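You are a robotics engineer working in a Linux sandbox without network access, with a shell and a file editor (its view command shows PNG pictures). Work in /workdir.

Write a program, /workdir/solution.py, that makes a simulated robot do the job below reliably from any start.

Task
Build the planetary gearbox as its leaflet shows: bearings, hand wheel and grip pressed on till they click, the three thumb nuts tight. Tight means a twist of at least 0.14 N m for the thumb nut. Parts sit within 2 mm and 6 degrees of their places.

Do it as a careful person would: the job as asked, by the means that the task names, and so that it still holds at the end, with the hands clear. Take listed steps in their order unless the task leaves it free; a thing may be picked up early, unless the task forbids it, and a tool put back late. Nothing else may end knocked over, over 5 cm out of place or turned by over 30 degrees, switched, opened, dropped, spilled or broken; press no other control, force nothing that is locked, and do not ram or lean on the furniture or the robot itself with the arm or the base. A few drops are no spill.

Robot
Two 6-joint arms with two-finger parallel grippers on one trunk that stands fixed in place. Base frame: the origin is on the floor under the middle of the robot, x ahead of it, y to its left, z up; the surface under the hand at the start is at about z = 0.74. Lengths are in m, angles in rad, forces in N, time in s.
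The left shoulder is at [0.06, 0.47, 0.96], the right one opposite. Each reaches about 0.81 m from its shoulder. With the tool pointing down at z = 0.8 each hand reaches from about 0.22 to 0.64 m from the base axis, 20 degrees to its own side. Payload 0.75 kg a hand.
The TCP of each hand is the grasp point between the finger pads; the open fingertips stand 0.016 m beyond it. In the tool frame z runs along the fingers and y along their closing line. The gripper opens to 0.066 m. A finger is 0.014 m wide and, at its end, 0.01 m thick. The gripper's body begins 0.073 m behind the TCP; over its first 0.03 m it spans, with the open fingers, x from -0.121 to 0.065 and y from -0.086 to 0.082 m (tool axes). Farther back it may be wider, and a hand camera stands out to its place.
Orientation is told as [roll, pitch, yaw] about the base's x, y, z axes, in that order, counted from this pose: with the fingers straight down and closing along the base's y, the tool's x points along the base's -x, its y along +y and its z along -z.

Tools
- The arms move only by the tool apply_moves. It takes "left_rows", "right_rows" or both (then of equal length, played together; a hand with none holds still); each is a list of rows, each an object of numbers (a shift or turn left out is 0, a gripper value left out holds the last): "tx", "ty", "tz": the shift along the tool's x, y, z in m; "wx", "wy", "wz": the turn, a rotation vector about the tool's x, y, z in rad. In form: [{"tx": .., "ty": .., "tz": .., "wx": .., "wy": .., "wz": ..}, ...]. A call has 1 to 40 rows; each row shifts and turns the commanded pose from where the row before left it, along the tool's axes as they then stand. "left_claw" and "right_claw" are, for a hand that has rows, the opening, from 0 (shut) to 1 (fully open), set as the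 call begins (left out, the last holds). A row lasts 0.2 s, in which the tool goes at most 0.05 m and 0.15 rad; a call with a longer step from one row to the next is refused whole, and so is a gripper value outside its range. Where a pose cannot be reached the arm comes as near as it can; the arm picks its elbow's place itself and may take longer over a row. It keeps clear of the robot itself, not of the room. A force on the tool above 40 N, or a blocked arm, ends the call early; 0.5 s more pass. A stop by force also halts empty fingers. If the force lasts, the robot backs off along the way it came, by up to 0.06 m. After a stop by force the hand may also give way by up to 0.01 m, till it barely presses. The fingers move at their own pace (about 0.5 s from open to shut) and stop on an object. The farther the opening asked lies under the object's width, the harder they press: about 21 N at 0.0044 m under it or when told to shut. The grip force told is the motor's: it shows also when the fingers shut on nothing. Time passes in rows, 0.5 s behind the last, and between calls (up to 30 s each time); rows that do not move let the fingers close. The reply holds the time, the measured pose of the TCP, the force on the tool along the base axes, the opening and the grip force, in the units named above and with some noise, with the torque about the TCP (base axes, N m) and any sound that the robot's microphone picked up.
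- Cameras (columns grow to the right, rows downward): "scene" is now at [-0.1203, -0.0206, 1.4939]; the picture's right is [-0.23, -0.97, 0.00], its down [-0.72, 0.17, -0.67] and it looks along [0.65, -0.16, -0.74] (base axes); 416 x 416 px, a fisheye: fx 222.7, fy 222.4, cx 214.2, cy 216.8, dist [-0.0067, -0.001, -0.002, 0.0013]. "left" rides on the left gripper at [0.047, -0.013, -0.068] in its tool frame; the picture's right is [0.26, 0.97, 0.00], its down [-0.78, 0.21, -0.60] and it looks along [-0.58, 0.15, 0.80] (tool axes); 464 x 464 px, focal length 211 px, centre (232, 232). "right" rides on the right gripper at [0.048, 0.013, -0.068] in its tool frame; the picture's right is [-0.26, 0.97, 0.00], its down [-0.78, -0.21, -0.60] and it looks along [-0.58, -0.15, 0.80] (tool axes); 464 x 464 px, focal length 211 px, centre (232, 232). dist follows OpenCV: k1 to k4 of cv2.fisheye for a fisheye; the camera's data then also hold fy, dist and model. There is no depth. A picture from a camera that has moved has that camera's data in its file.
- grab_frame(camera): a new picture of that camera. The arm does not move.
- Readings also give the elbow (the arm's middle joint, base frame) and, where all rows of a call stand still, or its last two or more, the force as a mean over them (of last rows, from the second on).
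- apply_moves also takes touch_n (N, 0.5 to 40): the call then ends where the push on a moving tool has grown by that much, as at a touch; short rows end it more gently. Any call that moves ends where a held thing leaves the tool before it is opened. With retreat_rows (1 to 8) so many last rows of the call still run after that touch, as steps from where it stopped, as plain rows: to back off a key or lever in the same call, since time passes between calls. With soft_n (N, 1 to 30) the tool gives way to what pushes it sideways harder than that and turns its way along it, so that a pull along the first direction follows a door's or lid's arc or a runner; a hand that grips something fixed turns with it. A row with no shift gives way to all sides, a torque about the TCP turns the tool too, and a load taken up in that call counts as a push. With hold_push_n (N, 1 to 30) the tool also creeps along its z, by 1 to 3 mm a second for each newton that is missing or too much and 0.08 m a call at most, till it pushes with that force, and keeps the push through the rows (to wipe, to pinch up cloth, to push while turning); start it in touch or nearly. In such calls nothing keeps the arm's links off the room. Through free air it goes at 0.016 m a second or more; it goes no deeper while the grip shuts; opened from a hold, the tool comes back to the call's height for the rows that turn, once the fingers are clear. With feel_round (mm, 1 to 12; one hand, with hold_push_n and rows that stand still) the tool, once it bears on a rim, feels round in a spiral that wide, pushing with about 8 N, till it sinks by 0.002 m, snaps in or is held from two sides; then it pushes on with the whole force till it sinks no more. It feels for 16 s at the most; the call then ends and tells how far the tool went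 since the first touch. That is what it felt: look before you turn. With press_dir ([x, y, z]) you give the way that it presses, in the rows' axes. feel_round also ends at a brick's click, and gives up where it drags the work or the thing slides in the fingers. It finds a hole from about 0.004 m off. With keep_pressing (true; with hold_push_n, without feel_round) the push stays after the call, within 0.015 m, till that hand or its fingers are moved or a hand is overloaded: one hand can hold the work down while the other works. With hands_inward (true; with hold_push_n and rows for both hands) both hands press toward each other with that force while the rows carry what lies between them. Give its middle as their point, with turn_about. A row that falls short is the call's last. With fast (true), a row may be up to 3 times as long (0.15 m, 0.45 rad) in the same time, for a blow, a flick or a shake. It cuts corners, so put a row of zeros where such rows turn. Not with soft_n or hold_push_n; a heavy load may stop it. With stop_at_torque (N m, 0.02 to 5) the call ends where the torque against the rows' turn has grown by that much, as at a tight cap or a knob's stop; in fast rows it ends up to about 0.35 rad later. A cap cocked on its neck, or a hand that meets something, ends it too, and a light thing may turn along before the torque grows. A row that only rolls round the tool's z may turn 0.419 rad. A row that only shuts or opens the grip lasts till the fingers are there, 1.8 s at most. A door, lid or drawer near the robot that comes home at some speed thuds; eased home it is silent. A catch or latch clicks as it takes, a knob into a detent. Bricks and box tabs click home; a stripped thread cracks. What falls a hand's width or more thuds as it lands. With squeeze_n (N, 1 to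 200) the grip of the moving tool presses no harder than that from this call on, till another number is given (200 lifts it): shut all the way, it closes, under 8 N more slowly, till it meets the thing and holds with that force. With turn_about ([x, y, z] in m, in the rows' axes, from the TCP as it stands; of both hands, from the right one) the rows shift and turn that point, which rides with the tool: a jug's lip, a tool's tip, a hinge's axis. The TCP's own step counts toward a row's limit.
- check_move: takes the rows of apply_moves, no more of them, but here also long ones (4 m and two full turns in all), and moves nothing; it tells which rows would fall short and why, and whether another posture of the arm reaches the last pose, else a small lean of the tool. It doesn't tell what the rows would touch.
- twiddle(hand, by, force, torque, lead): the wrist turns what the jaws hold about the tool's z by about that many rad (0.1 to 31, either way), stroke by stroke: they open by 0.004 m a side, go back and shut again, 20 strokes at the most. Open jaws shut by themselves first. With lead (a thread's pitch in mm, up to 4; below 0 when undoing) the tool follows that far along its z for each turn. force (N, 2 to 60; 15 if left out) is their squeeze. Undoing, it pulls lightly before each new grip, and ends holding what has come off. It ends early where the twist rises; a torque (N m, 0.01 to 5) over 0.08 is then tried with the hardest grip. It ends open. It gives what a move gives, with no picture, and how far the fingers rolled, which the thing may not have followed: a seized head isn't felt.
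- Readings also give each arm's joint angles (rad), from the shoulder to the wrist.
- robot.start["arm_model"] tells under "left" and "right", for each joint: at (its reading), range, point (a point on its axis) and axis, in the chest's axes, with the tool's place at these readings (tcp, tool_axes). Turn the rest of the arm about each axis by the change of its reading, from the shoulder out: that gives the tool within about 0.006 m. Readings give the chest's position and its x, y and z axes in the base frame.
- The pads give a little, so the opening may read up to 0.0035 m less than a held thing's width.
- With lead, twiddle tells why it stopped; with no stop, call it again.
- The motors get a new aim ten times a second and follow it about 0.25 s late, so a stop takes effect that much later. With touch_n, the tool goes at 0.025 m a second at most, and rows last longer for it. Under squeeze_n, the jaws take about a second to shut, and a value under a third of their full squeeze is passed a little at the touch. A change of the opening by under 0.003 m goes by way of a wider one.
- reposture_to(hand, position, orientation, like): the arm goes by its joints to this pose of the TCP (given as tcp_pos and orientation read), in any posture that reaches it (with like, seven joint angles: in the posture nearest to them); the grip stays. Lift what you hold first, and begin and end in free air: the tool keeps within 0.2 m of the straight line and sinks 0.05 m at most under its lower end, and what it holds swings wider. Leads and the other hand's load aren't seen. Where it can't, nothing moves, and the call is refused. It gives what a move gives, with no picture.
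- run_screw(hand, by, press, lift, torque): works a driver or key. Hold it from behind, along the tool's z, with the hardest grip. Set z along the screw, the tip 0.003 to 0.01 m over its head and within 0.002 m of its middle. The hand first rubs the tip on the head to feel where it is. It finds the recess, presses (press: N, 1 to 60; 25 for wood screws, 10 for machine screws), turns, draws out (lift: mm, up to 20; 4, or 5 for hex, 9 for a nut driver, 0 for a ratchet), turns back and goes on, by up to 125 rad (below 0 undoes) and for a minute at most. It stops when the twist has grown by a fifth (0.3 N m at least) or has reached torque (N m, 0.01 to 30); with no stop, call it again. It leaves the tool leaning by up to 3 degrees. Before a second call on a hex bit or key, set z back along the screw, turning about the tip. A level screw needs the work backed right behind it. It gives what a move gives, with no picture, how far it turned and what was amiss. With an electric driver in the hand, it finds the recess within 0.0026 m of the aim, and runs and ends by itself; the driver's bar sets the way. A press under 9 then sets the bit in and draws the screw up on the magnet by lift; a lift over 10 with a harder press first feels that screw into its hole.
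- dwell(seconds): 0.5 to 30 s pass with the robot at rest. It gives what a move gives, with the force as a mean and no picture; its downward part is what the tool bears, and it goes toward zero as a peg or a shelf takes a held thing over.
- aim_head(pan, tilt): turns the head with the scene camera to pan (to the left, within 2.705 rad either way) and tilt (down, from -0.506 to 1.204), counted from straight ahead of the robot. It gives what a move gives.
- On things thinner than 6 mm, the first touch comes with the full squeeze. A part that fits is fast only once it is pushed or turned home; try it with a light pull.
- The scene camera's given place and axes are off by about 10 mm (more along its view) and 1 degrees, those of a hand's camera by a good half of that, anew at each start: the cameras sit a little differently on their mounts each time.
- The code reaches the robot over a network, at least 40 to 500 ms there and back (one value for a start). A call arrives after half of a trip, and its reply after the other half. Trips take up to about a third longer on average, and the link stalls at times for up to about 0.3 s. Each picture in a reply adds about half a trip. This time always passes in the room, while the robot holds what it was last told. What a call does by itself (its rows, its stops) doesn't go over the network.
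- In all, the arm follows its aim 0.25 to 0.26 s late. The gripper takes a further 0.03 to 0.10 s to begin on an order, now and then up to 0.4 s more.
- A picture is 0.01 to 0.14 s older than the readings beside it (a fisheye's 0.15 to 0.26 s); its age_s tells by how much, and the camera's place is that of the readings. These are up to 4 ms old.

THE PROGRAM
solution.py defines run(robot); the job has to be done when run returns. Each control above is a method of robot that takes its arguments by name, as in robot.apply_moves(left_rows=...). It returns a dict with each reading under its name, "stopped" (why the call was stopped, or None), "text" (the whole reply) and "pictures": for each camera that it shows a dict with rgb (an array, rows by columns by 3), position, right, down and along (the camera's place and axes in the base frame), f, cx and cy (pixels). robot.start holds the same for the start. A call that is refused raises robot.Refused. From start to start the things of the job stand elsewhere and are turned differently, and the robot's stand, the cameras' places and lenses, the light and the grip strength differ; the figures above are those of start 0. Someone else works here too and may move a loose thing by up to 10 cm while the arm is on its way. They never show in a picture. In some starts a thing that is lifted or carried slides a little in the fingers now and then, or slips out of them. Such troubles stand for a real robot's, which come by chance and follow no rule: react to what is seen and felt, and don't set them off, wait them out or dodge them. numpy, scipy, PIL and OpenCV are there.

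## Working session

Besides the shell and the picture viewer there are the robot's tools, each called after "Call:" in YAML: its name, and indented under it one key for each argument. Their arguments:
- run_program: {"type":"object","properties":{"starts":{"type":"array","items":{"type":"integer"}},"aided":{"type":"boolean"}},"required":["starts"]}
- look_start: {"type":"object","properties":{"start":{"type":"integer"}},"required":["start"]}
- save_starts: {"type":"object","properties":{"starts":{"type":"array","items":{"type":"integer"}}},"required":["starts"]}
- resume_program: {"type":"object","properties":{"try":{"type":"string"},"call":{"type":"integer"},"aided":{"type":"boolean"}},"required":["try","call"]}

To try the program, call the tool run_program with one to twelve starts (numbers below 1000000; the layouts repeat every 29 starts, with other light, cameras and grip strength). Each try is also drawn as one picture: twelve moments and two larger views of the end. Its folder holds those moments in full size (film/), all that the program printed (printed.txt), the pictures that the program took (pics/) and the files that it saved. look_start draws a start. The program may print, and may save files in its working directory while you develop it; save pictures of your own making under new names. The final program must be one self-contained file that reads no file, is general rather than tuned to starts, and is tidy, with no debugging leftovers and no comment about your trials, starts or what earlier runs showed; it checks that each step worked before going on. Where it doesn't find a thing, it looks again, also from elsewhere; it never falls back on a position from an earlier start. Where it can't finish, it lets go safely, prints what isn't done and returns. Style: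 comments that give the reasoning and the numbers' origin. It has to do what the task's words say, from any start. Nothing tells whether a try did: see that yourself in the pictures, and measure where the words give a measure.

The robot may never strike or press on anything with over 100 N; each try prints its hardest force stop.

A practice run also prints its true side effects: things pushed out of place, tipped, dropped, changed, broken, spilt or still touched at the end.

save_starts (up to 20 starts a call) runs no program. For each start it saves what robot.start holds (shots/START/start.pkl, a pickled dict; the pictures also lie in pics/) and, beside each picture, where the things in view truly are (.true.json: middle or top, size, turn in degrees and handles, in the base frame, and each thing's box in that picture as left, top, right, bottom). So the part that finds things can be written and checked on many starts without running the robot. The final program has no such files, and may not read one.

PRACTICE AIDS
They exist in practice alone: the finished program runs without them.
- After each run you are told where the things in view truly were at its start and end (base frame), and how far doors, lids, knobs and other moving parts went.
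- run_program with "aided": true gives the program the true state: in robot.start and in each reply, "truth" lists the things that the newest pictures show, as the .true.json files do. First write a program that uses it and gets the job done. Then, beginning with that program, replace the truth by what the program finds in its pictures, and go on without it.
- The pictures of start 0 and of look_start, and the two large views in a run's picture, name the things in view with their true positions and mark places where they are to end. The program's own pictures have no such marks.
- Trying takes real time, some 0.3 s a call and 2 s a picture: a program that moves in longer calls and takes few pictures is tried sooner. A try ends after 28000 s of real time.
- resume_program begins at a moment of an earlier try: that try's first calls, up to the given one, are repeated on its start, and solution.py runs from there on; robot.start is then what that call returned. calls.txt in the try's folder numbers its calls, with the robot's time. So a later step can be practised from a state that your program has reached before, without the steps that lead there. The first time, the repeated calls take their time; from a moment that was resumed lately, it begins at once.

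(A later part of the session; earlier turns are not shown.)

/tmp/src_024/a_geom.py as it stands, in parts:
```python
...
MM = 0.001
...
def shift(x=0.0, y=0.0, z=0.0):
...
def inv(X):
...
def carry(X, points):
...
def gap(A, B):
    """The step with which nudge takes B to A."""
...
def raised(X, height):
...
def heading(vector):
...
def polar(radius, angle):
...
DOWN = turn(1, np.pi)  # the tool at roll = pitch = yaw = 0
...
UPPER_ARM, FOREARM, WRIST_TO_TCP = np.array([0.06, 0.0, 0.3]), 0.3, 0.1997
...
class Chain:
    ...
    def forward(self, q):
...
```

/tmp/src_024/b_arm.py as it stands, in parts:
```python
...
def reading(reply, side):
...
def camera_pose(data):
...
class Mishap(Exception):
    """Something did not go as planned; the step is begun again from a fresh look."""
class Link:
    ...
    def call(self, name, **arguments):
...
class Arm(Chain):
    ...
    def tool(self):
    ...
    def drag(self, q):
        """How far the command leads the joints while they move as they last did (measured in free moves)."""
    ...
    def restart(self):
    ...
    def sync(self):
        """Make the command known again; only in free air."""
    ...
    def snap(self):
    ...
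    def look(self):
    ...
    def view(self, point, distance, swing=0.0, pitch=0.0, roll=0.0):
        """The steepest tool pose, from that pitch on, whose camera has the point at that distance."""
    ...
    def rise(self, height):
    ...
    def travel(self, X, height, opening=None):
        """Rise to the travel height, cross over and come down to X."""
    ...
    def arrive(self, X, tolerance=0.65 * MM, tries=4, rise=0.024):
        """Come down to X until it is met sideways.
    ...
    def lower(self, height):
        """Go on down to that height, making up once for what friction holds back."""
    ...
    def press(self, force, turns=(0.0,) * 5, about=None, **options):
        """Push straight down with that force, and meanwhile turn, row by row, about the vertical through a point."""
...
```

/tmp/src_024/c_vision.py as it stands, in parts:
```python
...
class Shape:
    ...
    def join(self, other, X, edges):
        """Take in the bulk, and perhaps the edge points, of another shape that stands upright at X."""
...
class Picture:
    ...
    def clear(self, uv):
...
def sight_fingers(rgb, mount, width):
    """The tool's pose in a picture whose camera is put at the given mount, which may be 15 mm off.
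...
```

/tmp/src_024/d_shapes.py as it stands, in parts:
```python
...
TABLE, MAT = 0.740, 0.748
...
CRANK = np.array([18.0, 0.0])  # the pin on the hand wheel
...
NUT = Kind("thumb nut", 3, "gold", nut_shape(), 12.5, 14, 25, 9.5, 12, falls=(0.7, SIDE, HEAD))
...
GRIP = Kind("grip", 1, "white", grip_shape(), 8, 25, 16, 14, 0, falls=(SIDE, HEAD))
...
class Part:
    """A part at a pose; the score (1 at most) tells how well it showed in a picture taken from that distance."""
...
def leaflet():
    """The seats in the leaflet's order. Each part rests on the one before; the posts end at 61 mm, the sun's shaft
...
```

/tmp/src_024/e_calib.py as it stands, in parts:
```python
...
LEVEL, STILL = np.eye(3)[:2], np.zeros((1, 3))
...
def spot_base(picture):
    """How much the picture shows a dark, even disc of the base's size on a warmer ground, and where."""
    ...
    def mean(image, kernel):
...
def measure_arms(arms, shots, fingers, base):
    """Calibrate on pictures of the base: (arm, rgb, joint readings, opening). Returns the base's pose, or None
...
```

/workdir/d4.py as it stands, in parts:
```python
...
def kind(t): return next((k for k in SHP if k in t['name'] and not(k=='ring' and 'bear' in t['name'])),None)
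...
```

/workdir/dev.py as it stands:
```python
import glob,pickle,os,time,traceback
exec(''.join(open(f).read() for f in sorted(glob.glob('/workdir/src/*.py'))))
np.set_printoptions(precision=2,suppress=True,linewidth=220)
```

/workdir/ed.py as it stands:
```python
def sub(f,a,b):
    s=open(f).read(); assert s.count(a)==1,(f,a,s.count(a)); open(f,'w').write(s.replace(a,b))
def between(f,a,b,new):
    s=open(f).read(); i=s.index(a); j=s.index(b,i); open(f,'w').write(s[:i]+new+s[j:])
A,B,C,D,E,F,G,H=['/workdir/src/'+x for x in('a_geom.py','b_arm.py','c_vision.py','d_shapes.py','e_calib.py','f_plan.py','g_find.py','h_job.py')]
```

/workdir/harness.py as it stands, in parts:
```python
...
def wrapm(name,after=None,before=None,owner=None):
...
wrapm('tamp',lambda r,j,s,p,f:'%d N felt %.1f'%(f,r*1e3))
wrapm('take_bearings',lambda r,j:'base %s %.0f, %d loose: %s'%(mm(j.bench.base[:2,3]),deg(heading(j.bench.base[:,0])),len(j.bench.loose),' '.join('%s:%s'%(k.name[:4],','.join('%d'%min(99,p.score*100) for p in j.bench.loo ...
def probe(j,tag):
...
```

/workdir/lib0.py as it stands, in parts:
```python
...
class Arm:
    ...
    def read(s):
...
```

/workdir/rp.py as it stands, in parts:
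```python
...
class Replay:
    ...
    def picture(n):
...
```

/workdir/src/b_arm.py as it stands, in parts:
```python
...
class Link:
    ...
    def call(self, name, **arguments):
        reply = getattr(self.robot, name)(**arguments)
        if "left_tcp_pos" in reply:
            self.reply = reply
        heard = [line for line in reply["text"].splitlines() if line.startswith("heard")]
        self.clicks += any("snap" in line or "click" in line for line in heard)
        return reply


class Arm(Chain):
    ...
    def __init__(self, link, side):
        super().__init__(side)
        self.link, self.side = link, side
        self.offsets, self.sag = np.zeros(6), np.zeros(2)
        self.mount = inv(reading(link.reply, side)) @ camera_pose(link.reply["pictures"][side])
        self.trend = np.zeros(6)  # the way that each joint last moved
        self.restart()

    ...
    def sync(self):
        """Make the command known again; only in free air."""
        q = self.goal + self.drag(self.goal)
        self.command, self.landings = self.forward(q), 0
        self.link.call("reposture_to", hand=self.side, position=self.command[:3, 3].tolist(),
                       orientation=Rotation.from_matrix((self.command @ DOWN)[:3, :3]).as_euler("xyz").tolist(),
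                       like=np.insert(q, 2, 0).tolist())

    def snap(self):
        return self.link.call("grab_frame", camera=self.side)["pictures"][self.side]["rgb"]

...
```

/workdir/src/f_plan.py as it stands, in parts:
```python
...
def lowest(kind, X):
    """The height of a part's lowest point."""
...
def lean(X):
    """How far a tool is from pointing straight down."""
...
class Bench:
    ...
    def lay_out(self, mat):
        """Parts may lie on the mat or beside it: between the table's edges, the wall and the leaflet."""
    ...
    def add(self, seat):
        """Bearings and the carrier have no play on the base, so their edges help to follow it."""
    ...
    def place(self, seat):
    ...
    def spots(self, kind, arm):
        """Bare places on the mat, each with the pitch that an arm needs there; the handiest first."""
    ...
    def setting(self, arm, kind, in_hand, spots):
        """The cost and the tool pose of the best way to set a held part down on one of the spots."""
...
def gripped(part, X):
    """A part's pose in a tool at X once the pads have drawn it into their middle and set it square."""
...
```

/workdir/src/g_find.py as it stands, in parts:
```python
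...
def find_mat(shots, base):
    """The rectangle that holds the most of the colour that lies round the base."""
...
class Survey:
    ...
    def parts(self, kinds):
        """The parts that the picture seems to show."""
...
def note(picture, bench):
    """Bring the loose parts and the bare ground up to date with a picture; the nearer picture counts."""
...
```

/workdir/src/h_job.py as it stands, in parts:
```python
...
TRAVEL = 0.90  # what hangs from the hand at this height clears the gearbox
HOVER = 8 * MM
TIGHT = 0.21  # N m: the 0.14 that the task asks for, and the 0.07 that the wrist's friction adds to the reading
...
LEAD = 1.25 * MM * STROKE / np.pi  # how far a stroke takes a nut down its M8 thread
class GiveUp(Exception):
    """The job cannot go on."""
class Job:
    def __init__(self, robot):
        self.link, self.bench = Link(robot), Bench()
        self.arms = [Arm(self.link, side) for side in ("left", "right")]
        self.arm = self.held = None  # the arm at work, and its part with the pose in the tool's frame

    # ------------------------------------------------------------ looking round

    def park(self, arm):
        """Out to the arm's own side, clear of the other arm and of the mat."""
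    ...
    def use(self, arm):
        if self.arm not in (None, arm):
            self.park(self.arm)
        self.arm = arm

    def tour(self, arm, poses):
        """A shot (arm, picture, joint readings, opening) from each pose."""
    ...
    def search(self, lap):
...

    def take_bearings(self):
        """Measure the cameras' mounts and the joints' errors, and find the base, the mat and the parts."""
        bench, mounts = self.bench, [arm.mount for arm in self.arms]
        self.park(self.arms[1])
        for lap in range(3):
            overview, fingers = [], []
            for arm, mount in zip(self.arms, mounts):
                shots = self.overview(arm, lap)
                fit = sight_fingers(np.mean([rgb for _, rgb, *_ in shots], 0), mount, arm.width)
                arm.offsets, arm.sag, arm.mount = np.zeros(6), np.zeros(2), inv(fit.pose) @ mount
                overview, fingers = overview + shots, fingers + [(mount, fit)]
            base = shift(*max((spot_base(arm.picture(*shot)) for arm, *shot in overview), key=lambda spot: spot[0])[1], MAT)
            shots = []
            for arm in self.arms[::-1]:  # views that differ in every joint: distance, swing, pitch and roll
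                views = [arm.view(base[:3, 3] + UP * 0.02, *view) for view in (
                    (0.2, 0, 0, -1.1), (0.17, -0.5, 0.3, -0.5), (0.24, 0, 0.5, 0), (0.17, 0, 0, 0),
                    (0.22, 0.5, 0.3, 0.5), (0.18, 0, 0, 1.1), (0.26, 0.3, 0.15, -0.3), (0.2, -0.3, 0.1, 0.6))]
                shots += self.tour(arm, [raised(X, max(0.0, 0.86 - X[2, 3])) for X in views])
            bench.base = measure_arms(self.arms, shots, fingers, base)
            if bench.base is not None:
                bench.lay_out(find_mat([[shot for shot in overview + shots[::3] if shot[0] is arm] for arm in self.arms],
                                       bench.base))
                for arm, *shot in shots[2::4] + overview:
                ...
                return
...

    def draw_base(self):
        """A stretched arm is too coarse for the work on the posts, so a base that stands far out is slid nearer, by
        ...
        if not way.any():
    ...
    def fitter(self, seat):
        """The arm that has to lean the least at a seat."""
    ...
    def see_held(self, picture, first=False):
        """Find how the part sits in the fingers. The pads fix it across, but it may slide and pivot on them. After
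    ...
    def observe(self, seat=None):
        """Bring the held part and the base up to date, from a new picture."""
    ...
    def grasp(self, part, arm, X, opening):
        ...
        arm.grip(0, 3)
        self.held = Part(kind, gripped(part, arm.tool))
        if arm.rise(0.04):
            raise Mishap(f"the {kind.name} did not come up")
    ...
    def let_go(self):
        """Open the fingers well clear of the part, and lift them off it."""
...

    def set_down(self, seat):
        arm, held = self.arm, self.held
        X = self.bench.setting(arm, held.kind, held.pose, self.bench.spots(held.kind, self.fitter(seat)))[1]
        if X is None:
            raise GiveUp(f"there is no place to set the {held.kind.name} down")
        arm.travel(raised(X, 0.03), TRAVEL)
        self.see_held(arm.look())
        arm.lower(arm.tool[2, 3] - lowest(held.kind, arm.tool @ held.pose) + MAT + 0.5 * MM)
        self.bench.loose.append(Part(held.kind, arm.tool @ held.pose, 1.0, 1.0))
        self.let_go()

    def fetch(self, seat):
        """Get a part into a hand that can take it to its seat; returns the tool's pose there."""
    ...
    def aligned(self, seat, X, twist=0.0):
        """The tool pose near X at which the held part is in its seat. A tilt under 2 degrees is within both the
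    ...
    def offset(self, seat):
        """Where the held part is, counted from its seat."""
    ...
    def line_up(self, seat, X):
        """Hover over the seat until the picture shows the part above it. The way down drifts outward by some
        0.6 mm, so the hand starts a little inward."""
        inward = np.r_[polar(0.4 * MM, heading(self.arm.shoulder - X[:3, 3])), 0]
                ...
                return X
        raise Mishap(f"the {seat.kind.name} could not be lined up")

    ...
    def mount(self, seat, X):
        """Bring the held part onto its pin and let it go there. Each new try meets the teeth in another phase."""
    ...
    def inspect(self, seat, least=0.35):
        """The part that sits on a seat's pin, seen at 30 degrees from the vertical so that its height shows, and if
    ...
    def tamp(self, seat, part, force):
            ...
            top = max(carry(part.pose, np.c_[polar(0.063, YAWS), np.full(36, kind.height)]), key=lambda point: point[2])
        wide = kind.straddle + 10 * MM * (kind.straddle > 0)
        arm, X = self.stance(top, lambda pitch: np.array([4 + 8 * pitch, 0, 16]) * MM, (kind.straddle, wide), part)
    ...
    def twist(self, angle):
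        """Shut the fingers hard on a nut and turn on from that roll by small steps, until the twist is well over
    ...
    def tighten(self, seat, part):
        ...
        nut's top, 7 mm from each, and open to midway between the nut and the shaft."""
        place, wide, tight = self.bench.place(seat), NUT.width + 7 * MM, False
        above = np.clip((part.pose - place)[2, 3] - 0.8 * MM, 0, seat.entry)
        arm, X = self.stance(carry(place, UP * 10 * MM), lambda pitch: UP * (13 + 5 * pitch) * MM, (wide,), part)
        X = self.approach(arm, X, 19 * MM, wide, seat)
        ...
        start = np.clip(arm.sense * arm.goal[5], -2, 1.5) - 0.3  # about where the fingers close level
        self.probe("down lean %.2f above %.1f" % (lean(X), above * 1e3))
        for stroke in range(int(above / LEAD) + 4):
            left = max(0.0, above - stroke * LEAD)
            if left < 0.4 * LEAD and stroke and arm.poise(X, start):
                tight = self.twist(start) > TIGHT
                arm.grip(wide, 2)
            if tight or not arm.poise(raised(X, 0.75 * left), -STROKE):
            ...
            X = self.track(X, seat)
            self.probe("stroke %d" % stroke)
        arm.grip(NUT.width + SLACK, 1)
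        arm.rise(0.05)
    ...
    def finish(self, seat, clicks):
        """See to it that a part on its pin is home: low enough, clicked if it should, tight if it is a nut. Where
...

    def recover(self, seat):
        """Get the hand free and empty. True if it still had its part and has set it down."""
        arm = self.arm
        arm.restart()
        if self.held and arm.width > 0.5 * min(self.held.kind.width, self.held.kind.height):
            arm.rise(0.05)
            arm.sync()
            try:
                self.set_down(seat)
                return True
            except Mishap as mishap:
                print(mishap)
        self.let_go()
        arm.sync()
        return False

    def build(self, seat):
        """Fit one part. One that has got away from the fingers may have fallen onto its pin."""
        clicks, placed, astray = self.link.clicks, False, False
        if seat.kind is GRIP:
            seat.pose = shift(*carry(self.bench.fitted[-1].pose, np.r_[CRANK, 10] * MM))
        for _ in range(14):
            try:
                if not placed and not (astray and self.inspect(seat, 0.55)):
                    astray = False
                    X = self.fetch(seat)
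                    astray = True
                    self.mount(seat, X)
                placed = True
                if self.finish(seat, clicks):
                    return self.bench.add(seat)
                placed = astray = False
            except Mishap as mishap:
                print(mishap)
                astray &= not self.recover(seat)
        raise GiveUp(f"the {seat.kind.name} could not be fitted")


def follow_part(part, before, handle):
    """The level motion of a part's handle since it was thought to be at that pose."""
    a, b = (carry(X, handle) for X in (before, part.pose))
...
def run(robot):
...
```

```bash
cd /workdir; PYTHONPATH=. python3 - <<'E'
from ed import *
sub(H,"wide = kind.straddle + 10 * MM * (kind.straddle > 0)","wide = kind.straddle + 15 * MM * (kind.straddle > 0)  # the hand comes in up to 7 mm to one side")
sub(H,"""        place, wide, tight = self.bench.place(seat), NUT.width + 7 * MM, False
""","""        place, wide, tight = self.bench.place(seat), NUT.width + 7 * MM, False
        enough = TIGHT + 0.05  # the readings scatter by that much, so a narrow pass has to be repeated
""")
sub(H,"""                tight = self.twist(start) > TIGHT
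""","""                twist = self.twist(start)
                tight, enough = twist > enough, TIGHT if twist > TIGHT else enough
""")
sub(H,"for stroke in range(int(above / LEAD) + 4):","for stroke in range(int(above / LEAD) + 5):")
sub(H,"""        self.probe("down lean %.2f above %.1f" % (lean(X), above * 1e3))\n""","")
sub(H,"""            self.probe("stroke %d" % stroke)\n""","")
sub(B,"""        reply = getattr(self.robot, name)(**arguments)
""","""        try:
            reply = getattr(self.robot, name)(**arguments)
        except self.robot.Refused as refusal:
            raise Mishap(f"{name} was refused: {refusal}") from refusal
""")
between(B,"""        q = self.goal + self.drag(self.goal)
        self.command, self.landings = self.forward(q), 0""","    def snap(self):","""        q = self.goal + self.drag(self.goal)
        X = self.forward(q)
        self.link.call("reposture_to", hand=self.side, position=X[:3, 3].tolist(), like=np.insert(q, 2, 0).tolist(),
                       orientation=Rotation.from_matrix((X @ DOWN)[:3, :3]).as_euler("xyz").tolist())
        self.command, self.landings = X, 0

""")
sub(H,"""        self.arm = self.held = None  # the arm at work, and its part with the pose in the tool's frame
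""","""        self.arm = self.held = None  # the arm at work, and its part with the pose in the tool's frame
        self.source = None  # the tool's pose when it took that part
""")
sub(H,"""        self.held = Part(kind, gripped(part, arm.tool))
""","""        self.held, self.source = Part(kind, gripped(part, arm.tool)), arm.tool
""")
between(H,"    def set_down(self, seat):","        self.bench.loose.append(Part(held.kind","""    def set_down(self, seat):
        \"\"\"Put the held part on a bare spot of the mat, or back where it came from if there is none.\"\"\"
        arm, held = self.arm, self.held
        cost, X = self.bench.setting(arm, held.kind, held.pose, self.bench.spots(held.kind, self.fitter(seat)))
        X = X if cost < np.inf else self.source
        arm.travel(raised(X, 0.03), TRAVEL)
        self.see_held(arm.look())
        ground = MAT + 0.5 * MM if cost < np.inf else lowest(held.kind, X @ held.pose)
        arm.lower(arm.tool[2, 3] - lowest(held.kind, arm.tool @ held.pose) + ground)
""")
between(H,"    def recover(self, seat):","def follow_part(","""    def recover(self, seat):
        \"\"\"Get the hand free and empty. True if it still had its part and has set it down.\"\"\"
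        arm = self.arm
        arm.restart()
        for _ in range(2):
            if self.held and arm.width > 0.5 * min(self.held.kind.width, self.held.kind.height):
                try:
                    arm.rise(0.05)
                    arm.sync()
                    self.set_down(seat)
                    return True
                except Mishap as mishap:
                    print(mishap)
        self.let_go()
        arm.sync()
        return False

    def build(self, seat):
        \"\"\"Fit one part. One that has got away from the fingers may have fallen onto its pin.\"\"\"
        clicks, placed, astray, troubled = self.link.clicks, False, False, False
        if seat.kind is GRIP:
            seat.pose = shift(*carry(self.bench.fitted[-1].pose, np.r_[CRANK, 10] * MM))
        for _ in range(14):
            try:
                if troubled and self.recover(seat):
                    astray = False
                troubled = False
                if not placed and not (astray and self.inspect(seat, 0.55)):
                    astray = False
                    X = self.fetch(seat)
                    astray = True
                    self.mount(seat, X)
                placed = True
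                if self.finish(seat, clicks):
                    return self.bench.add(seat)
                placed = astray = False
            except Mishap as mishap:
                print(mishap)
                troubled = True
        raise GiveUp(f"the {seat.kind.name} could not be fitted")


""")
E
sed -n '/^def run/,$p' src/h_job.py; cat src/e_calib.py; sed -n 1,30p src/a_geom.py
```

```text
def run(robot):
    job, seats = Job(robot), leaflet()
    try:
        job.take_bearings()
        try:
            job.draw_base()
        except Mishap as mishap:
            print(mishap)
            job.recover(seats[0])
        for seat in seats:
            job.build(seat)
    except (GiveUp, Mishap, robot.Refused) as trouble:
        print(f"Stopped: {trouble}. Not fitted:", ", ".join(seat.kind.name for seat in seats[len(job.bench.fitted):]))
    job.park(job.arm)


# ---------------------------------------------------------------- the table from above

CELL = 1.5 * MM
GROUND = np.dstack(np.mgrid[0.2:0.76:CELL, -0.52:0.68:CELL])  # as much of the table as the arms reach
LEVEL, STILL = np.eye(3)[:2], np.zeros((1, 3))


def overhead(picture, height):
    """The picture's log colours as they fall on a level plane, and which cells it shows from within 0.42 m."""
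    points = np.dstack([GROUND, np.full(GROUND.shape[:2], height)])
    uv = picture.project(points)
    seen = picture.clear(uv) & (np.square(points - picture.camera[:3, 3]).sum(2) < 0.42 ** 2)
    return np.log(sample(picture.smooth, uv) + 4), seen


def tint(logs):
    """Brightness, red over green and blue over green."""
    return logs @ np.array([[1 / 3, 1, 0], [1 / 3, -1, -1], [1 / 3, 0, 1]], np.float32)


def correlate(image, kernel):
    return cv2.filter2D(image.astype(np.float32), -1, kernel.astype(np.float32), borderType=cv2.BORDER_CONSTANT)


def spot_base(picture):
    """How much the picture shows a dark, even disc of the base's size on a warmer ground, and where."""
    logs, seen = (image[::3, ::3] for image in overhead(picture, MAT + 0.012))
    out = np.hypot(*np.mgrid[-23:24, -23:24]) * 3 * CELL
    disc, around = out < 0.06, (out > 0.085) & (out < 0.103)
    light, red, blue = tint(logs).transpose(2, 0, 1)
    cold = 2 * (blue - red) - light

    def mean(image, kernel):
        return correlate(image * seen, kernel) / (correlate(seen, kernel) + 1)

    spread = np.sqrt(np.abs(mean(cold ** 2, disc) - mean(cold, disc) ** 2))
    shown = np.minimum(correlate(seen, disc) / disc.sum(), correlate(seen, around) / around.sum())
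    score = (mean(cold, disc) - mean(cold, around) - spread) * (shown > 0.5) * shown
    return score.max(), GROUND[::3, ::3][np.unravel_index(score.argmax(), score.shape)]


# ---------------------------------------------------------------- calibration

def root(information, floor):
    """The matrix that scales a pose's error to unit size, given its information and a floor under its spread."""
    spread = np.linalg.inv(information + weights(1, 1, 1, 0.1, 0.1, 0.1)) + np.diag(np.square(floor))
    return np.linalg.cholesky(np.linalg.inv(spread)).T


def calibrate(arms, fingers, sightings, base):
    """Fit both arms' joint offsets, sag and camera mounts, and the base's place, to all sightings.

    fingers: for each arm, the camera's pose that a Fit of its fingers began from, and that Fit.
    sightings: (arm, joint readings, the camera's pose then assumed, the Fit of the base)."""
    mounts = [inv(fit.pose) @ mount for mount, fit in fingers]
    finger_scales = [root(fit.information, [0.004] * 3 + [0.4 * MM, 0.04 * MM, 0.4 * MM]) for _, fit in fingers]
    scales = [root(fit.information, [0.003] * 3 + [0.4 * MM] * 3) for *_, fit in sightings]
    spread = np.r_[np.tile([0.04] * 6 + [0.02] * 2 + [0.03] * 3 + [0.01] * 3, 2), 1, 1, 1]

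    def apply(x):
        for arm, mount, part in zip(arms, mounts, x[:28].reshape(2, 14)):
            arm.offsets, arm.sag, arm.mount = part[:6], part[6:8], nudge(np.eye(4), part[8:]) @ mount
        return nudge(base, [0, 0, x[28], x[29], x[30], 0])

    def misses(x):
        place = apply(x)
        parts = [scale @ gap(mount @ inv(arm.mount), fit.pose)
                 for arm, (mount, fit), scale in zip(arms, fingers, finger_scales)]
        parts += [scale @ gap(camera @ inv(arm.actual(q) @ arm.mount) @ place, fit.pose)
                  for (arm, q, camera, fit), scale in zip(sightings, scales)]
        return np.r_[np.concatenate(parts), x / spread]

    result = least_squares(misses, np.zeros(31), x_scale=0.01, loss="soft_l1", f_scale=2, ftol=1e-2)
    return apply(result.x), np.sqrt(np.square(result.fun[12:-31].reshape(-1, 6)).mean(1))


def sight_base(picture, X):
    """Fit the base, which an uncalibrated camera may see 0.2 rad and a tenth of its distance from X.

    Its rim is sought first, as a step from dark to bright, and then the turn of its posts."""
    grey = np.log(cv2.GaussianBlur(picture.smooth.mean(2), (0, 0), 1.5) + 10)
    slope = [cv2.Scharr(grey, -1, *order) / 32 * (picture.covered == 0) for order in ((1, 0), (0, 1))]
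    outline, seen, angle = Shape(), inv(picture.camera) @ X, np.arange(72) * np.pi / 36
    facing = polar(1, angle) @ inv(seen)[:2, 3] > 0.075  # there the outline is the rim's foot, elsewhere its top
    outline.add(np.c_[polar(75, angle), np.where(facing, 1, 12)], np.c_[polar(1, angle + np.pi / 2), 0 * angle], BRIGHT)
    rim = outline.marks
    normals = picture.trace(X, rim[:, 0], rim[:, 1])[1]
    aims = np.arange(-0.22, 0.22, 0.011)
    turns = np.array([turn(0, a) @ turn(1, b) for a in aims for b in aims])
    tries = np.vstack([turns @ shift(*(k * seen[:3, 3])) @ seen for k in np.arange(-3, 4) * 0.035])
    uv = pixels(rim[:, 0] @ tries[:, :3, :3].transpose(0, 2, 1) + tries[:, None, :3, 3])
    score = np.clip(sample(slope[0], uv) * normals[:, 0] + sample(slope[1], uv) * normals[:, 1], -0.02, 0.06).sum(1)
    X = shift(*(picture.camera @ tries[score.argmax()] - X)[:3, 3]) @ X
    trust = weights(0.06, 0.06, 0.1, 0.02, 0.02, 0.02)
    X = picture.fit(outline, X, trust, (12, 8, 6, 4, 3)).pose
    spun = [X @ turn(2, spin) for spin in np.arange(-12, 12) * np.pi / 36]
    return max((picture.fit(BASE, Y, trust, (8, 6, 4, 3, 2, 2)) for Y in picture.search(BASE, spun, STILL, 3)),
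               key=lambda fit: fit.share)


def measure_arms(arms, shots, fingers, base):
    """Calibrate on pictures of the base: (arm, rgb, joint readings, opening). Returns the base's pose, or None
    if the pictures do not agree on one."""
    fits = [sight_base(arm.picture(*shot), base) for arm, *shot in shots]
    yaw = np.angle(sum(fit.share ** 4 * np.exp(3j * heading(fit.pose[:, 0])) for fit in fits)) / 3
    base = shift(*base[:3, 3]) @ turn(2, yaw)
    for fit in fits:  # the base looks the same after a third of a turn
        off = wrap(heading(fit.pose[:, 0]) - yaw)
        fit.pose = fit.pose @ turn(2, wrap(off, 2 * np.pi / 3) - off)
        fit.share *= abs(wrap(off, 2 * np.pi / 3)) < 0.25
    for again in (True, True, False):
        used = [(arm, q, arm.actual(q) @ arm.mount, fit) for (arm, _, q, _), fit in zip(shots, fits) if fit.share > 0.6]
        if len(used) < len(shots) / 2:
            return None
        base, misses = calibrate(arms, fingers, used, base)
        if again:
            trust = weights(0.015, 0.015, 0.015, 0.005, 0.005, 0.005)
            fits = [arm.picture(*shot).fit(BASE, base, trust, (5, 4, 3, 2, 2)) for arm, *shot in shots]
    agree = [sighting[0] for sighting, miss in zip(used, misses) if miss < 3.5]
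    return base if min(agree.count(arm) for arm in arms) >= 5 else None
import cv2
import numpy as np
from scipy.optimize import least_squares
from scipy.spatial.transform import Rotation

MM = 0.001
UP = np.array([0.0, 0.0, 1.0])


# ---------------------------------------------------------------- poses (4 x 4 matrices)

def shift(x=0.0, y=0.0, z=0.0):
    X = np.eye(4)
    X[:3, 3] = x, y, z
    return X


def turn(axis, angle):
    """A turn about the x, y or z axis (0, 1, 2)."""
    X = np.eye(4)
    i, j = (axis + 1) % 3, (axis + 2) % 3
    X[i, i] = X[j, j] = np.cos(angle)
    X[j, i] = np.sin(angle)
    X[i, j] = -X[j, i]
    return X


def inv(X):
    Y = np.eye(4)
    Y[:3, :3] = X[:3, :3].T
```

```bash
cd /workdir; PYTHONPATH=. python3 - <<'E'
from ed import *
sub(H,"""        self.arm = self.held = None  # the arm at work, and its part with the pose in the tool's frame
        self.source = None  # the tool's pose when it took that part
""","""        self.arm = self.arms[1]  # the one at work
        self.held = self.source = None  # its part, with the pose in the tool's frame, and where the tool took it
""")
sub(H,"        if self.arm not in (None, arm):\n","        if arm is not self.arm:\n")
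between(H,"    def take_bearings(self):","    def draw_base(self):",'''    def take_bearings(self, lap):
        """Measure the cameras' mounts and the joints' errors, and find the base, the mat and the parts."""
        bench, overview, fingers, shots = self.bench, [], [], []
        for arm in self.arms:
            own = self.overview(arm, lap)
            fit = sight_fingers(np.mean([rgb for _, rgb, *_ in own], 0), arm.given_mount, arm.width)
            arm.offsets, arm.sag, arm.mount = np.zeros(6), np.zeros(2), inv(fit.pose) @ arm.given_mount
            overview, fingers = overview + own, fingers + [(arm.given_mount, fit)]
        _, middle = max((spot_base(arm.picture(*shot)) for arm, *shot in overview), key=lambda spot: spot[0])
        for arm in self.arms[::-1]:  # views that differ in every joint: distance, swing, pitch and roll
            views = [arm.view(np.r_[middle, MAT + 0.02], *view) for view in (
                (0.2, 0, 0, -1.1), (0.17, -0.5, 0.3, -0.5), (0.24, 0, 0.5, 0), (0.17, 0, 0, 0),
                (0.22, 0.5, 0.3, 0.5), (0.18, 0, 0, 1.1), (0.26, 0.3, 0.15, -0.3), (0.2, -0.3, 0.1, 0.6))]
            shots += self.tour(arm, [raised(X, max(0.0, 0.86 - X[2, 3])) for X in views])
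        bench.base = measure_arms(self.arms, shots, fingers, shift(*middle, MAT))
        if bench.base is None:
            raise Mishap("the pictures do not agree on where the base is")
        groups = [[shot for shot in overview + shots[::3] if shot[0] is arm] for arm in self.arms]
        bench.lay_out(find_mat(groups, bench.base))
        for arm, *shot in shots[2::4] + overview:
            note(arm.picture(*shot), bench)

    def prepare(self):
        for lap in range(4):
            try:
                self.take_bearings(lap)
                break
            except Mishap as mishap:
                print(mishap)
        else:
            raise GiveUp("the base was not found")
        try:
            self.draw_base()
        except Mishap as mishap:
            print(mishap)
            self.let_go()

''')
sub(B,"""        self.mount = inv(reading(link.reply, side)) @ camera_pose(link.reply["pictures"][side])
""","""        self.mount = self.given_mount = inv(reading(link.reply, side)) @ camera_pose(link.reply["pictures"][side])
""")
sub(H,"""        raise GiveUp(f"the {seat.kind.name} could not be fitted")

""","""        raise GiveUp(f"the {seat.kind.name} could not be fitted")

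    def leave(self, seat):
        \"\"\"Put down what is still held, and take the hand clear.\"\"\"
        for _ in range(3):
            try:
                if self.held:
                    self.recover(seat)
                return self.park(self.arm)
            except Mishap as mishap:
                print(mishap)

""")
s=open(H).read(); i=s.index("def run(robot):")
open(H,'w').write(s[:i]+'''def run(robot):
    job, seats = Job(robot), leaflet()
    seat = seats[0]
    try:
        job.prepare()
        for seat in seats:
            job.build(seat)
    except GiveUp as trouble:
        print(f"Stopped: {trouble}. Not fitted:", ", ".join(left.kind.name for left in seats[len(job.bench.fitted):]))
    finally:
        job.leave(seat)
''')
sub('/workdir/harness.py',"wrapm('take_bearings',lambda r,j:","wrapm('take_bearings',lambda r,j,lap:")
E
grep -n "take_bearings\|probe" *.py | cut -c1-140 | head -20; awk 'length>120{print FILENAME":"FNR": "length}' src/*.py; cat rp.py; cat mock3.py | head -80
```

```text
harness.py:68:wrapm('take_bearings',lambda r,j,lap:'base %s %.0f, %d loose: %s'%(mm(j.bench.base[:2,3]),deg(heading(j.bench.base[:,0])),len(
harness.py:69:def probe(j,tag):
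harness.py:73:Job.probe=probe
mock3.py:20:Job.take_bearings=bearings; dev.note=lambda *a:None; dev.locate=lambda p,part,b:Fit(part.pose,0,1,1); Arm.look=lambda a:None; Ar
mock3.py:21:Job.see_crank=Job.see_held=Job.see_base=Job.see_loose=Job.probe=lambda *a,**k:None; Bench.grounded=lambda b,k,X,p:X
rp.py:1:"""Replays a run's recorded replies through take_bearings; caches the calibration and the shots."""
rp.py:20:        job.take_bearings(); pickle.dump(([(a.offsets,a.sag,a.mount) for a in job.arms],job.bench.base,job.bench.mat,R.n),open(f,'w
src/a_geom.py:127: 121
src/g_find.py:58: 130
src/h_job.py:343: 123
src/h_job.py:364: 125
src/h_job.py:368: 126
src/h_job.py:430: 122
src/h_job.py:443: 124
"""Replays a run's recorded replies through take_bearings; caches the calibration and the shots."""
from D import *
import dev
class Replay:
    class Refused(Exception): pass
    def __init__(s,d):
        s.d=d; s.fits,s.trace=pickle.load(open(f'runs/{d}/fits.pkl','rb')); s.n=0
        f=f'runs/{d}/start.pkl'
        s.start=pickle.load(open(f if os.path.exists(f) else f"shots/{d.split('start')[1]}/start.pkl",'rb'))
    def rgb(s,n): return cv2.imread(pic_file(s.d,n,s.trace))[...,::-1].copy()
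    def __getattr__(s,name):
        def f(**k):
            s.n+=1; nm,kk,r=s.trace[s.n-1]; assert nm==name,(s.n,nm,name); r=dict(r,text='')
            if name=='grab_frame': r['pictures']={k['camera']:dict(rgb=s.rgb(s.n))}
            return r
        return f
def calibrated(d):
    f=f'runs/{d}/cal.pkl'; R=Replay(d); job=dev.Job(R)
    if not os.path.exists(f):
        job.take_bearings(); pickle.dump(([(a.offsets,a.sag,a.mount) for a in job.arms],job.bench.base,job.bench.mat,R.n),open(f,'wb'))
    cal,base,mat,n0=pickle.load(open(f,'rb'))
    for a,c in zip(job.arms,cal): a.offsets,a.sag,a.mount=c
    job.bench=dev.Bench(); job.bench.base=base; job.bench.lay_out(mat)
    def picture(n):
        side=R.trace[n-1][1]['camera']; arm=job.arms[side=='right']
        job.link.reply=next(t[2] for t in R.trace[:n][::-1] if 'left_tcp_pos' in t[2])
        return arm.picture(R.rgb(n),arm.joints,arm.width)
    grabs=[i+1 for i,t in enumerate(R.trace) if t[0]=='grab_frame']
    first=[n for n in grabs if n<=n0]; order=first[8:][2::4]+first[:8]
    return job,R,picture,order,[n for n in grabs if n>n0]
"""dry run of the planning and motion logic with the vision stubbed out"""
import sys,json
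from dev import *
import dev
src=open('mock2.py').read(); exec(src[src.index('class Mock'):src.index("k=sys.argv[1]")].replace('np.linalg.norm(w)<=.15','np.linalg.norm(w)<=(.15 if len(r)>1 else .419)'))
TK={'sun gear':SUN,'planet gear':PLANET,'ball bearing':BEARING,'ring gear':RING,'spacer':SPACER,'three-armed carrier':CARRIER,'thumb nut':NUT,'hand wheel':WHEEL,'crank grip':GRIP}
mm=lambda v:(np.asarray(v)*1e3).round(); rng=np.random.default_rng(0); out=[]
def bearings(j):
    T=[]
    for t in pickle.load(open(f'runs/019_start{k_}/log.pkl','rb'))[2]:
        if not any(u['name']==t['name'] and np.linalg.norm(np.subtract(u['centre'],t['centre']))<.005 for u in T): T.append(t)
    b=j.bench; g=lambda n:[t for t in T if t['name']==n][0]; t=g('gearbox base'); b.base=shift(*t['centre'][:2],MAT)@turn(2,np.radians(t['yaw']+90))
    t=g('gearbox kit board'); b.lay_out(shift(*t['centre'][:2],MAT)@turn(2,np.radians(t['yaw']+90))); b.clutter[:]=False; j.arm=j.arms[0]
    for t in T:
        if t['name'] in TK:
            k=TK[t['name']]; o=b.outward(k,np.array(t['centre'])); y=o if o is not None and 3<t['tilt']<60 else rng.uniform(0,6.28)
            X=shift(*t['centre'])@turn(2,y)@turn(1,np.radians(t['tilt']))@shift(z=-t['size'][2]/2); b.loose.append(Part(k,b.settle(k,X)))
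    for k in KINDS:
        for _ in range(k.count-sum(p.kind is k for p in b.loose)): b.loose.append(Part(k,shift(*b.spots(k,j.arms[1])[0][1])))
Job.take_bearings=bearings; dev.note=lambda *a:None; dev.locate=lambda p,part,b:Fit(part.pose,0,1,1); Arm.look=lambda a:None; Arm.drag=lambda a,q:0*q
Job.see_crank=Job.see_held=Job.see_base=Job.see_loose=Job.probe=lambda *a,**k:None; Bench.grounded=lambda b,k,X,p:X
def sight(j,p,s): j.link.clicks+=getattr(s,'n',0); s.n=1; return Fit(j.bench.place(s),0,1,1)
Job.sight=sight; Job.twist=lambda j,a:(j.arm.roll(a),1)[1]
_plan=Job.plan
def plan(j,p,s):
    c=time.process_time()
    try: a,X,w=_plan(j,p,s)
    except Mishap:
        b=j.bench; print(p.kind.name,carry(inv(b.mat),p.middle),p.pose[:3,2],'near',[(q.kind.name,mm(q.middle-p.middle)) for q in b.loose if np.linalg.norm(q.middle-p.middle)<.07],[[len(b.grasps(a,p,x,True)) for x in PITCHES[1::3]] for a in j.arms]); raise
    c=time.process_time()-c; out.append('%s%s%s%s%s%s'%(p.kind.name[-4:],'/t%d'%np.degrees(tilt(p.pose)) if tilt(p.pose)>.1 else '',a.side[0].upper(),'%.2f'%lean(X) if lean(X)>.01 else '','(%.0fs)'%c if c>2 else '','!%.0f'%(j.bench.trespass(X)*1e3) if j.bench.trespass(X)>.005 else '')); return a,X,w
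Job.plan=plan; _sd=Job.set_down
def sd(j,s):
    _sd(j,s); p=j.bench.loose[-1]; t=tilt(p.pose); out[-1]+='>%.2f,%.2f t%d'%(*p.pose[:2,3],np.degrees(t))
    if min(t,np.pi-t)<.4: p.pose=level(p.pose,MAT)
Job.set_down=sd; _dr=Bench.drawing
def dr(b,a):
    w=_dr(b,a); out.append('draw%d,%d'%tuple(mm(w[:2]))); return w
Bench.drawing=dr; _st=Job.stance
def st(j,p,pad,o,part=None):
    a,X=_st(j,p,pad,o,part)
    if part and part.kind is NUT: out.append('N%.2f/%.2f'%(lean(X),a.inverse(X)[2]))
    return a,X
Job.stance=st
if os.environ.get('X'): exec(os.environ['X'])
for k_ in sys.argv[1:]:
    k=k_; m=Mock(k); rng=np.random.default_rng(int(k)+int(os.environ.get('SEED',0))); out.clear(); c=time.process_time()
    try: dev.run(m)
    except Exception: print(traceback.format_exc()[-600:]); break
    print(k,'t%.0f cpu%.0f'%(m.t,time.process_time()-c),' '.join(o for o in out if len(o)>5))
```

```bash
cd /workdir; sed -i 's/job.take_bearings(); pickle/job.take_bearings(0); pickle/' rp.py; sed -i 's/^def bearings(j):/def bearings(j,lap):/' mock3.py; for x in a_geom.py:127 g_find.py:58 h_job.py:343 h_job.py:364 h_job.py:368 h_job.py:430 h_job.py:443; do sed -n "${x#*:}p" src/${x%:*}; done; sed -n 31,139p src/a_geom.py; sed -n 1,58p src/d_shapes.py; cat dev.py
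```

```text
        bend = np.arccos(np.clip((wrist @ wrist - upper ** 2 - FOREARM ** 2) / (2 * upper * FOREARM), -1, np.cos(least)))
            "black": (light < np.where(on_mat, np.where(grey, -0.2, -0.6), -0.35)) & (blue > -0.1) & (red < 0.25) & (red > -0.25),
        picture's error and the play on a post, and is left alone; a larger one only as far as it would stretch the arm."""
        for aside, askew in ((0.8, 0.04), (1, 0.04), (1.3, 0.05), (2, 0.07), (3, 0.15)):  # mm and rad, less strict each time
            if np.hypot(*(self.offset(seat) - inward)[:2]) < aside * MM and np.linalg.norm(gap(X, self.arm.tool)[:3]) < askew:
        self.arm.press(4, (0.0,) * 2 + (0.13,) * (15 if lean(self.arm.tool) < 0.05 else 6), self.bench.place(seat)[:3, 3])
        starts = picture.search(kind.shape, poses, heights, 4, others) + picture.search(kind.shape, poses, STILL, 1, others)
    Y[:3, 3] = -X[:3, :3].T @ X[:3, 3]
    return Y


def carry(X, points):
    return points @ X[:3, :3].T + X[:3, 3]


def nudge(X, step):
    """X turned about its own origin by the rotation vector step[:3] and shifted by step[3:]."""
    Y = X.copy()
    Y[:3, :3] = cv2.Rodrigues(np.array(step[:3], float))[0] @ X[:3, :3]
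    Y[:3, 3] += step[3:]
    return Y


def gap(A, B):
    """The step with which nudge takes B to A."""
    R = A[:3, :3] @ B[:3, :3].T
    axis = (R - R.T)[[2, 0, 1], [1, 2, 0]] / 2
    angle = np.arctan2(np.linalg.norm(axis), (np.trace(R) - 1) / 2)
    return np.concatenate([axis / np.sinc(min(angle, 3.14) / np.pi), A[:3, 3] - B[:3, 3]])


def raised(X, height):
    return shift(z=height) @ X


def slid(X, eye, point, normal, height, share):
    """X moved along the eye's ray to a point, by a share of the way that brings the point into a plane."""
    ray = point - eye
    return shift(*ray * share * (height - point @ normal) / (ray @ normal)) @ X


def wrap(angle, period=2 * np.pi):
    return (angle + period / 2) % period - period / 2


def heading(vector):
    return np.arctan2(vector[1], vector[0])


def polar(radius, angle):
    return np.stack([radius * np.cos(angle), radius * np.sin(angle)], -1)


def tilt(X):
    return np.arccos(np.clip(X[2, 2], -1, 1))


def weights(*sigmas):
    """The information matrix of independent errors of these sizes."""
    return np.diag(1 / np.square(sigmas))


def weights_in(frame, X, *sigmas):
    """The same for a nudge of X, where the errors are turns about and shifts along the axes of frame."""
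    A = np.eye(6)
    A[3:, :3] = np.cross(np.eye(3), (frame - X)[:3, 3]).T
    A = np.kron(np.eye(2), frame[:3, :3].T) @ A
    return A.T @ weights(*sigmas) @ A


DOWN = turn(1, np.pi)  # the tool at roll = pitch = yaw = 0


# ---------------------------------------------------------------- kinematics
# Link lengths and joint ranges as robot.start["arm_model"] gives them, without its idle third joint. The ranges are
# cut by 0.08 rad; the shoulder's bow, which limits the reach on the table, only by the 0.03 that its command leads.

UPPER_ARM, FOREARM, WRIST_TO_TCP = np.array([0.06, 0.0, 0.3]), 0.3, 0.1997
JOINT_LOW = np.array([-2.97, -1.73, 0.12, -2.97, -1.75, -2.97])
JOINT_HIGH = np.array([2.97, 1.19, 3.02, 2.97, 2.11, 2.97])


class Chain:
    """The geometry of one arm: waist, shoulder, elbow and a ball wrist."""

    def __init__(self, side):
        self.sense = {"left": -1, "right": 1}[side]
        self.shoulder = np.array([0.06, -0.47 * self.sense, 0.96])

    def frames(self, q):
        """The poses of the elbow, the wrist and the tool."""
        elbow = shift(*self.shoulder) @ turn(2, self.sense * q[0]) @ turn(1, q[1]) @ shift(*UPPER_ARM)
        wrist = elbow @ turn(1, q[2]) @ shift(z=FOREARM)
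        hand = turn(2, self.sense * q[3]) @ turn(1, q[4]) @ turn(2, self.sense * q[5])
        return elbow, wrist, wrist @ hand @ shift(z=WRIST_TO_TCP)

    def forward(self, q):
        return self.frames(q)[2]

    def inverse(self, X, least=0.0):
        """The elbow-up joint angles for a tool pose; one beyond reach gives the elbow its least bend."""
        wrist = X[:3, 3] - X[:3, 2] * WRIST_TO_TCP - self.shoulder
        upper, offset = np.linalg.norm(UPPER_ARM), np.arctan2(UPPER_ARM[0], UPPER_ARM[2])
        bend = np.arccos(np.clip((wrist @ wrist - upper ** 2 - FOREARM ** 2) / (2 * upper * FOREARM), -1, np.cos(least)))
        lean = (np.arctan2(np.hypot(*wrist[:2]), wrist[2])
                - np.arctan2(FOREARM * np.sin(bend), upper + FOREARM * np.cos(bend)))
        M = (turn(2, heading(wrist)) @ turn(1, lean + bend)).T @ X
        return np.array([self.sense * heading(wrist), lean - offset, bend + offset,
                         self.sense * heading(M[:2, 2]), np.arccos(np.clip(M[2, 2], -1, 1)),
                         self.sense * np.arctan2(M[2, 1], -M[2, 0])])

    def load(self, q):
        """The levers (m) with which the arm's own weight bears on the shoulder and on the elbow."""
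        elbow, wrist, tool = (np.hypot(*(X[:2, 3] - self.shoulder[:2])) for X in self.frames(q))
        hand = 0.6 * wrist + 0.4 * tool
        return 0.5 * (elbow + hand), hand - elbow


# ---------------------------------------------------------------- the parts
# Sizes in mm, measured in close pictures. A part's origin is the middle of its foot, and z is its axis.

TABLE, MAT = 0.740, 0.748
POSTS = polar(37.5, np.arange(3) * 2 * np.pi / 3)
CRANK = np.array([18.0, 0.0])  # the pin on the hand wheel
SQUARE = np.array([[1, 1], [-1, 1], [-1, -1], [1, -1], [1, 1]])
RED = np.array([0.7, -0.7, 0])


def base_shape():
    shape = Shape()
    shape.circle(75, 12, 120)
    shape.circle(75, 2, 60)
    shape.solid(75, 0, 12)
    for post in POSTS:
        shape.limb(3.95, 15, 59, 14, post)
        shape.circle(3, 61, 16, post)
        shape.solid(3.9, 12, 60, at=post)
    shape.circle(3.3, 19.6, 12)
    return shape


def sun_shape():
    shape = Shape()
    shape.circle(15.5, 14, 36)
    shape.solid(21, 0, 13)
    shape.limb(3.95, 16, 59, 14)
    shape.solid(3.9, 13, 61.5)
    shape.solid(2.8, 61.5, 68)
    return shape


def planet_shape():
    shape = Shape()
    shape.circle(15.5, 14, 36)
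    shape.circle(11.3, 13.2, 36)
    shape.circle(11.2, 8, 24)
    shape.circle(5.1, 8, 24)
    shape.circle(15.5, 0, 36)
    shape.circle(5.1, 0, 24)
    shape.solid(21, 0, 13.2, 11.3)
    shape.solid(15, 0, 8, 5.1)
    return shape


def bearing_shape():
    """Steel mirrors its surroundings; only the red seal has edges that keep their place."""
    shape = Shape()
    shape.circle(8.95, 7, 36, colour=-RED)
    shape.circle(5.9, 7, 24, colour=RED)
    shape.circle(8.95, 0, 36, colour=-RED)
    shape.circle(5.9, 0, 24, colour=RED)
    shape.solid(11, 0, 7, 4.2)
    return shape

import glob,pickle,os,time,traceback
exec(''.join(open(f).read() for f in sorted(glob.glob('/workdir/src/*.py'))))
np.set_printoptions(precision=2,suppress=True,linewidth=220)
```

```bash
cd /workdir; PYTHONPATH=. python3 - <<'E'
from ed import *
sub(A,"""        bend = np.arccos(np.clip((wrist @ wrist - upper ** 2 - FOREARM ** 2) / (2 * upper * FOREARM), -1, np.cos(least)))
""","""        cosine = (wrist @ wrist - upper ** 2 - FOREARM ** 2) / (2 * upper * FOREARM)
        bend = np.arccos(np.clip(cosine, -1, np.cos(least)))
""")
sub(G,"""            "black": (light < np.where(on_mat, np.where(grey, -0.2, -0.6), -0.35)) & (blue > -0.1) & (red < 0.25) & (red > -0.25),
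""","""            "black": (light < np.select([~on_mat, grey], [-0.35, -0.2], -0.6)) & (blue > -0.1) & (np.abs(red) < 0.25),
""")
sub(H,"""        picture's error and the play on a post, and is left alone; a larger one only as far as it would stretch the arm.\"\"\"
""","""        picture's error and the play on a post, and is left alone; a larger one is taken out as far as the arm can.\"\"\"
""")
between(H,"        0.6 mm, so the hand starts a little inward.","        raise Mishap(f\"the {seat.kind.name} could not be lined up","""        0.6 mm, so the hand starts a little inward. Each try may leave a little more shift (mm) and turn (rad).\"\"\"
        inward = np.r_[polar(0.4 * MM, heading(self.arm.shoulder - X[:3, 3])), 0]
        for aside, askew in ((0.8, 0.04), (1, 0.04), (1.3, 0.05), (2, 0.07), (3, 0.15)):
            self.arm.arrive(shift(*inward) @ raised(X, seat.entry + HOVER))
            self.observe()
            X = self.aligned(seat, X)
            near = np.hypot(*(self.offset(seat) - inward)[:2]) < aside * MM
            if near and np.linalg.norm(gap(X, self.arm.tool)[:3]) < askew:
                return X
""")
sub(H,"""        self.arm.press(4, (0.0,) * 2 + (0.13,) * (15 if lean(self.arm.tool) < 0.05 else 6), self.bench.place(seat)[:3, 3])
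""","""        rows = 15 if lean(self.arm.tool) < 0.05 else 6  # a leaning hand swings wide
        self.arm.press(4, (0.0,) * 2 + (0.13,) * rows, self.bench.place(seat)[:3, 3])
""")
sub(H,"""        starts = picture.search(kind.shape, poses, heights, 4, others) + picture.search(kind.shape, poses, STILL, 1, others)
""","""        starts = picture.search(kind.shape, poses, heights, 4, others)
        starts += picture.search(kind.shape, poses, STILL, 1, others)
""")
s=open(A).read()
open(A,'w').write('''"""Builds the planetary gearbox, part by part in the leaflet's order.

The parts fit with less than a millimetre of play, while the arms' readings are off by many millimetres and degrees.
So everything is measured with the hand cameras, by fitting the parts' known shapes to the edges in a picture:

1. Pictures of the base from many postures calibrate each arm and its camera.
2. The loose parts are found by colour, and each is looked at closely just before it is taken.
3. Over its seat, the held part and the base are fitted in one picture, so that the arm's errors cancel.
4. Before the next part is fetched, the last must be seen or felt at its height, heard to click, or take the twist.

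Whatever goes amiss raises a Mishap, after which the hand is emptied and the step is begun again from a fresh look.
Lengths are in m and angles in rad unless marked otherwise.
"""
'''+s)
E
awk 'length>120{print FILENAME":"FNR": "length}' src/*.py; cat > mk.sh <<'E'
#!/bin/sh
# final.py = the self-contained program
cd /workdir; cat src/*.py > final.py; python3 -m pyflakes final.py 2>&1 | head; python3 -c "import final"; wc -l final.py
E
sh mk.sh; SEED=1 python3 mock3.py 17 4 2>&1 | cut -c1-400
```

```text
python3.13: No module named pyflakes
2142 final.py
17 t1139 cpu64 draw-20,35 gearR0.40(4s) gearR0.40(2s) gearR0.05(4s)>0.36,-0.03 t0 gearL0.05 ringR0.40(3s) ringR0.30(4s) ringR(5s)>0.36,-0.02 t0 ringL0.05 acerL0.50>0.54,0.33 t0 acerR0.30(3s) acerR0.50(3s) rierR0.60>0.39,-0.10 t0 rierL0.30(5s) ringR0.40(4s) N0.00/1.29 N0.00/0.78  nutL0.50>0.55,0.34 t0 N0.00/1.16 acer/t90L0.60(7s)>0.55,0.36 t89 acer/t89L0.85(4s)>0.47,0.19 t9 gripL0.40
4 t1188 cpu74 draw-25,25 gearR0.50(3s)>0.36,-0.02 t0 gearL0.05 gear/t22R(5s) gear/t15R ringL0.50(4s) ringR0.50(4s)>0.35,-0.01 t0 ringR0.20 acerR0.50(8s)>0.38,-0.02 t0 acerL0.05 acerR0.50(8s)>0.38,-0.02 t0 acerL0.05 acerR0.20 rierL0.70>0.56,0.27 t0 ringR0.40(6s) N0.00/1.04 N0.00/1.45 N0.00/1.13 acer/t90L0.60(7s)>0.54,0.36 t90 acer/t90L0.85(4s)>0.47,0.19 t9 gripR0.50>0.38,-0.02 t0 gripL0.05
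```

```bash
cd /workdir; cat solution.py; rm -rf /tmp/src_025; cp -r src /tmp/src_025; ls runs | tail -3; ls
```

```text
import sys; sys.path.insert(0,'/workdir')
from harness import *
def run(robot): main(robot)
024_start46
024_start48
024_start66
D.py
__pycache__
an1.py
an2.py
an3.py
an4.py
an5.py
an6.py
an7.py
basefit.py
basefit2.py
basep.npy
both.sh
cal019.pkl
crop.py
d2.py
d3.py
d4.py
d5.py
data.py
dev.py
dims.py
ed.py
ev.py
exp.py
exp2.py
final.py
fing.npz
fing.py
fing2.py
fing3.py
harness.py
kin.py
kinfit.py
lg.py
lib0.py
lib1.py
mk.sh
mock0.py
mock1.py
mock2.py
mock3.py
mont.py
ov.py
ov2.py
ovb.py
ovl.py
pics
plot.py
prof.py
rp.py
runs
shots
shots_view.py
shp.py
sm.py
sol018.py
solution.py
src
start0
t1.py
t2.py
t3.py
t_b.py
t_base.py
t_bear.py
t_c.py
t_far.py
t_g.py
t_h.py
t_l.py
t_l2.py
t_loc.py
t_ls.py
t_lv.py
t_ly.py
t_m.py
t_n.py
t_p.py
t_post.py
t_pr.py
t_reach.py
t_reg.py
t_ring.py
t_sb.py
t_sp.py
t_sp2.py
t_spot.py
t_su.py
t_sun.py
t_sun2.py
t_tamp.py
t_tr.py
t_v.py
t_yaw.py
t_yaw2.py
teeth_old.txt
tile.py
tomo.py
tr.py
tt.py
v
```

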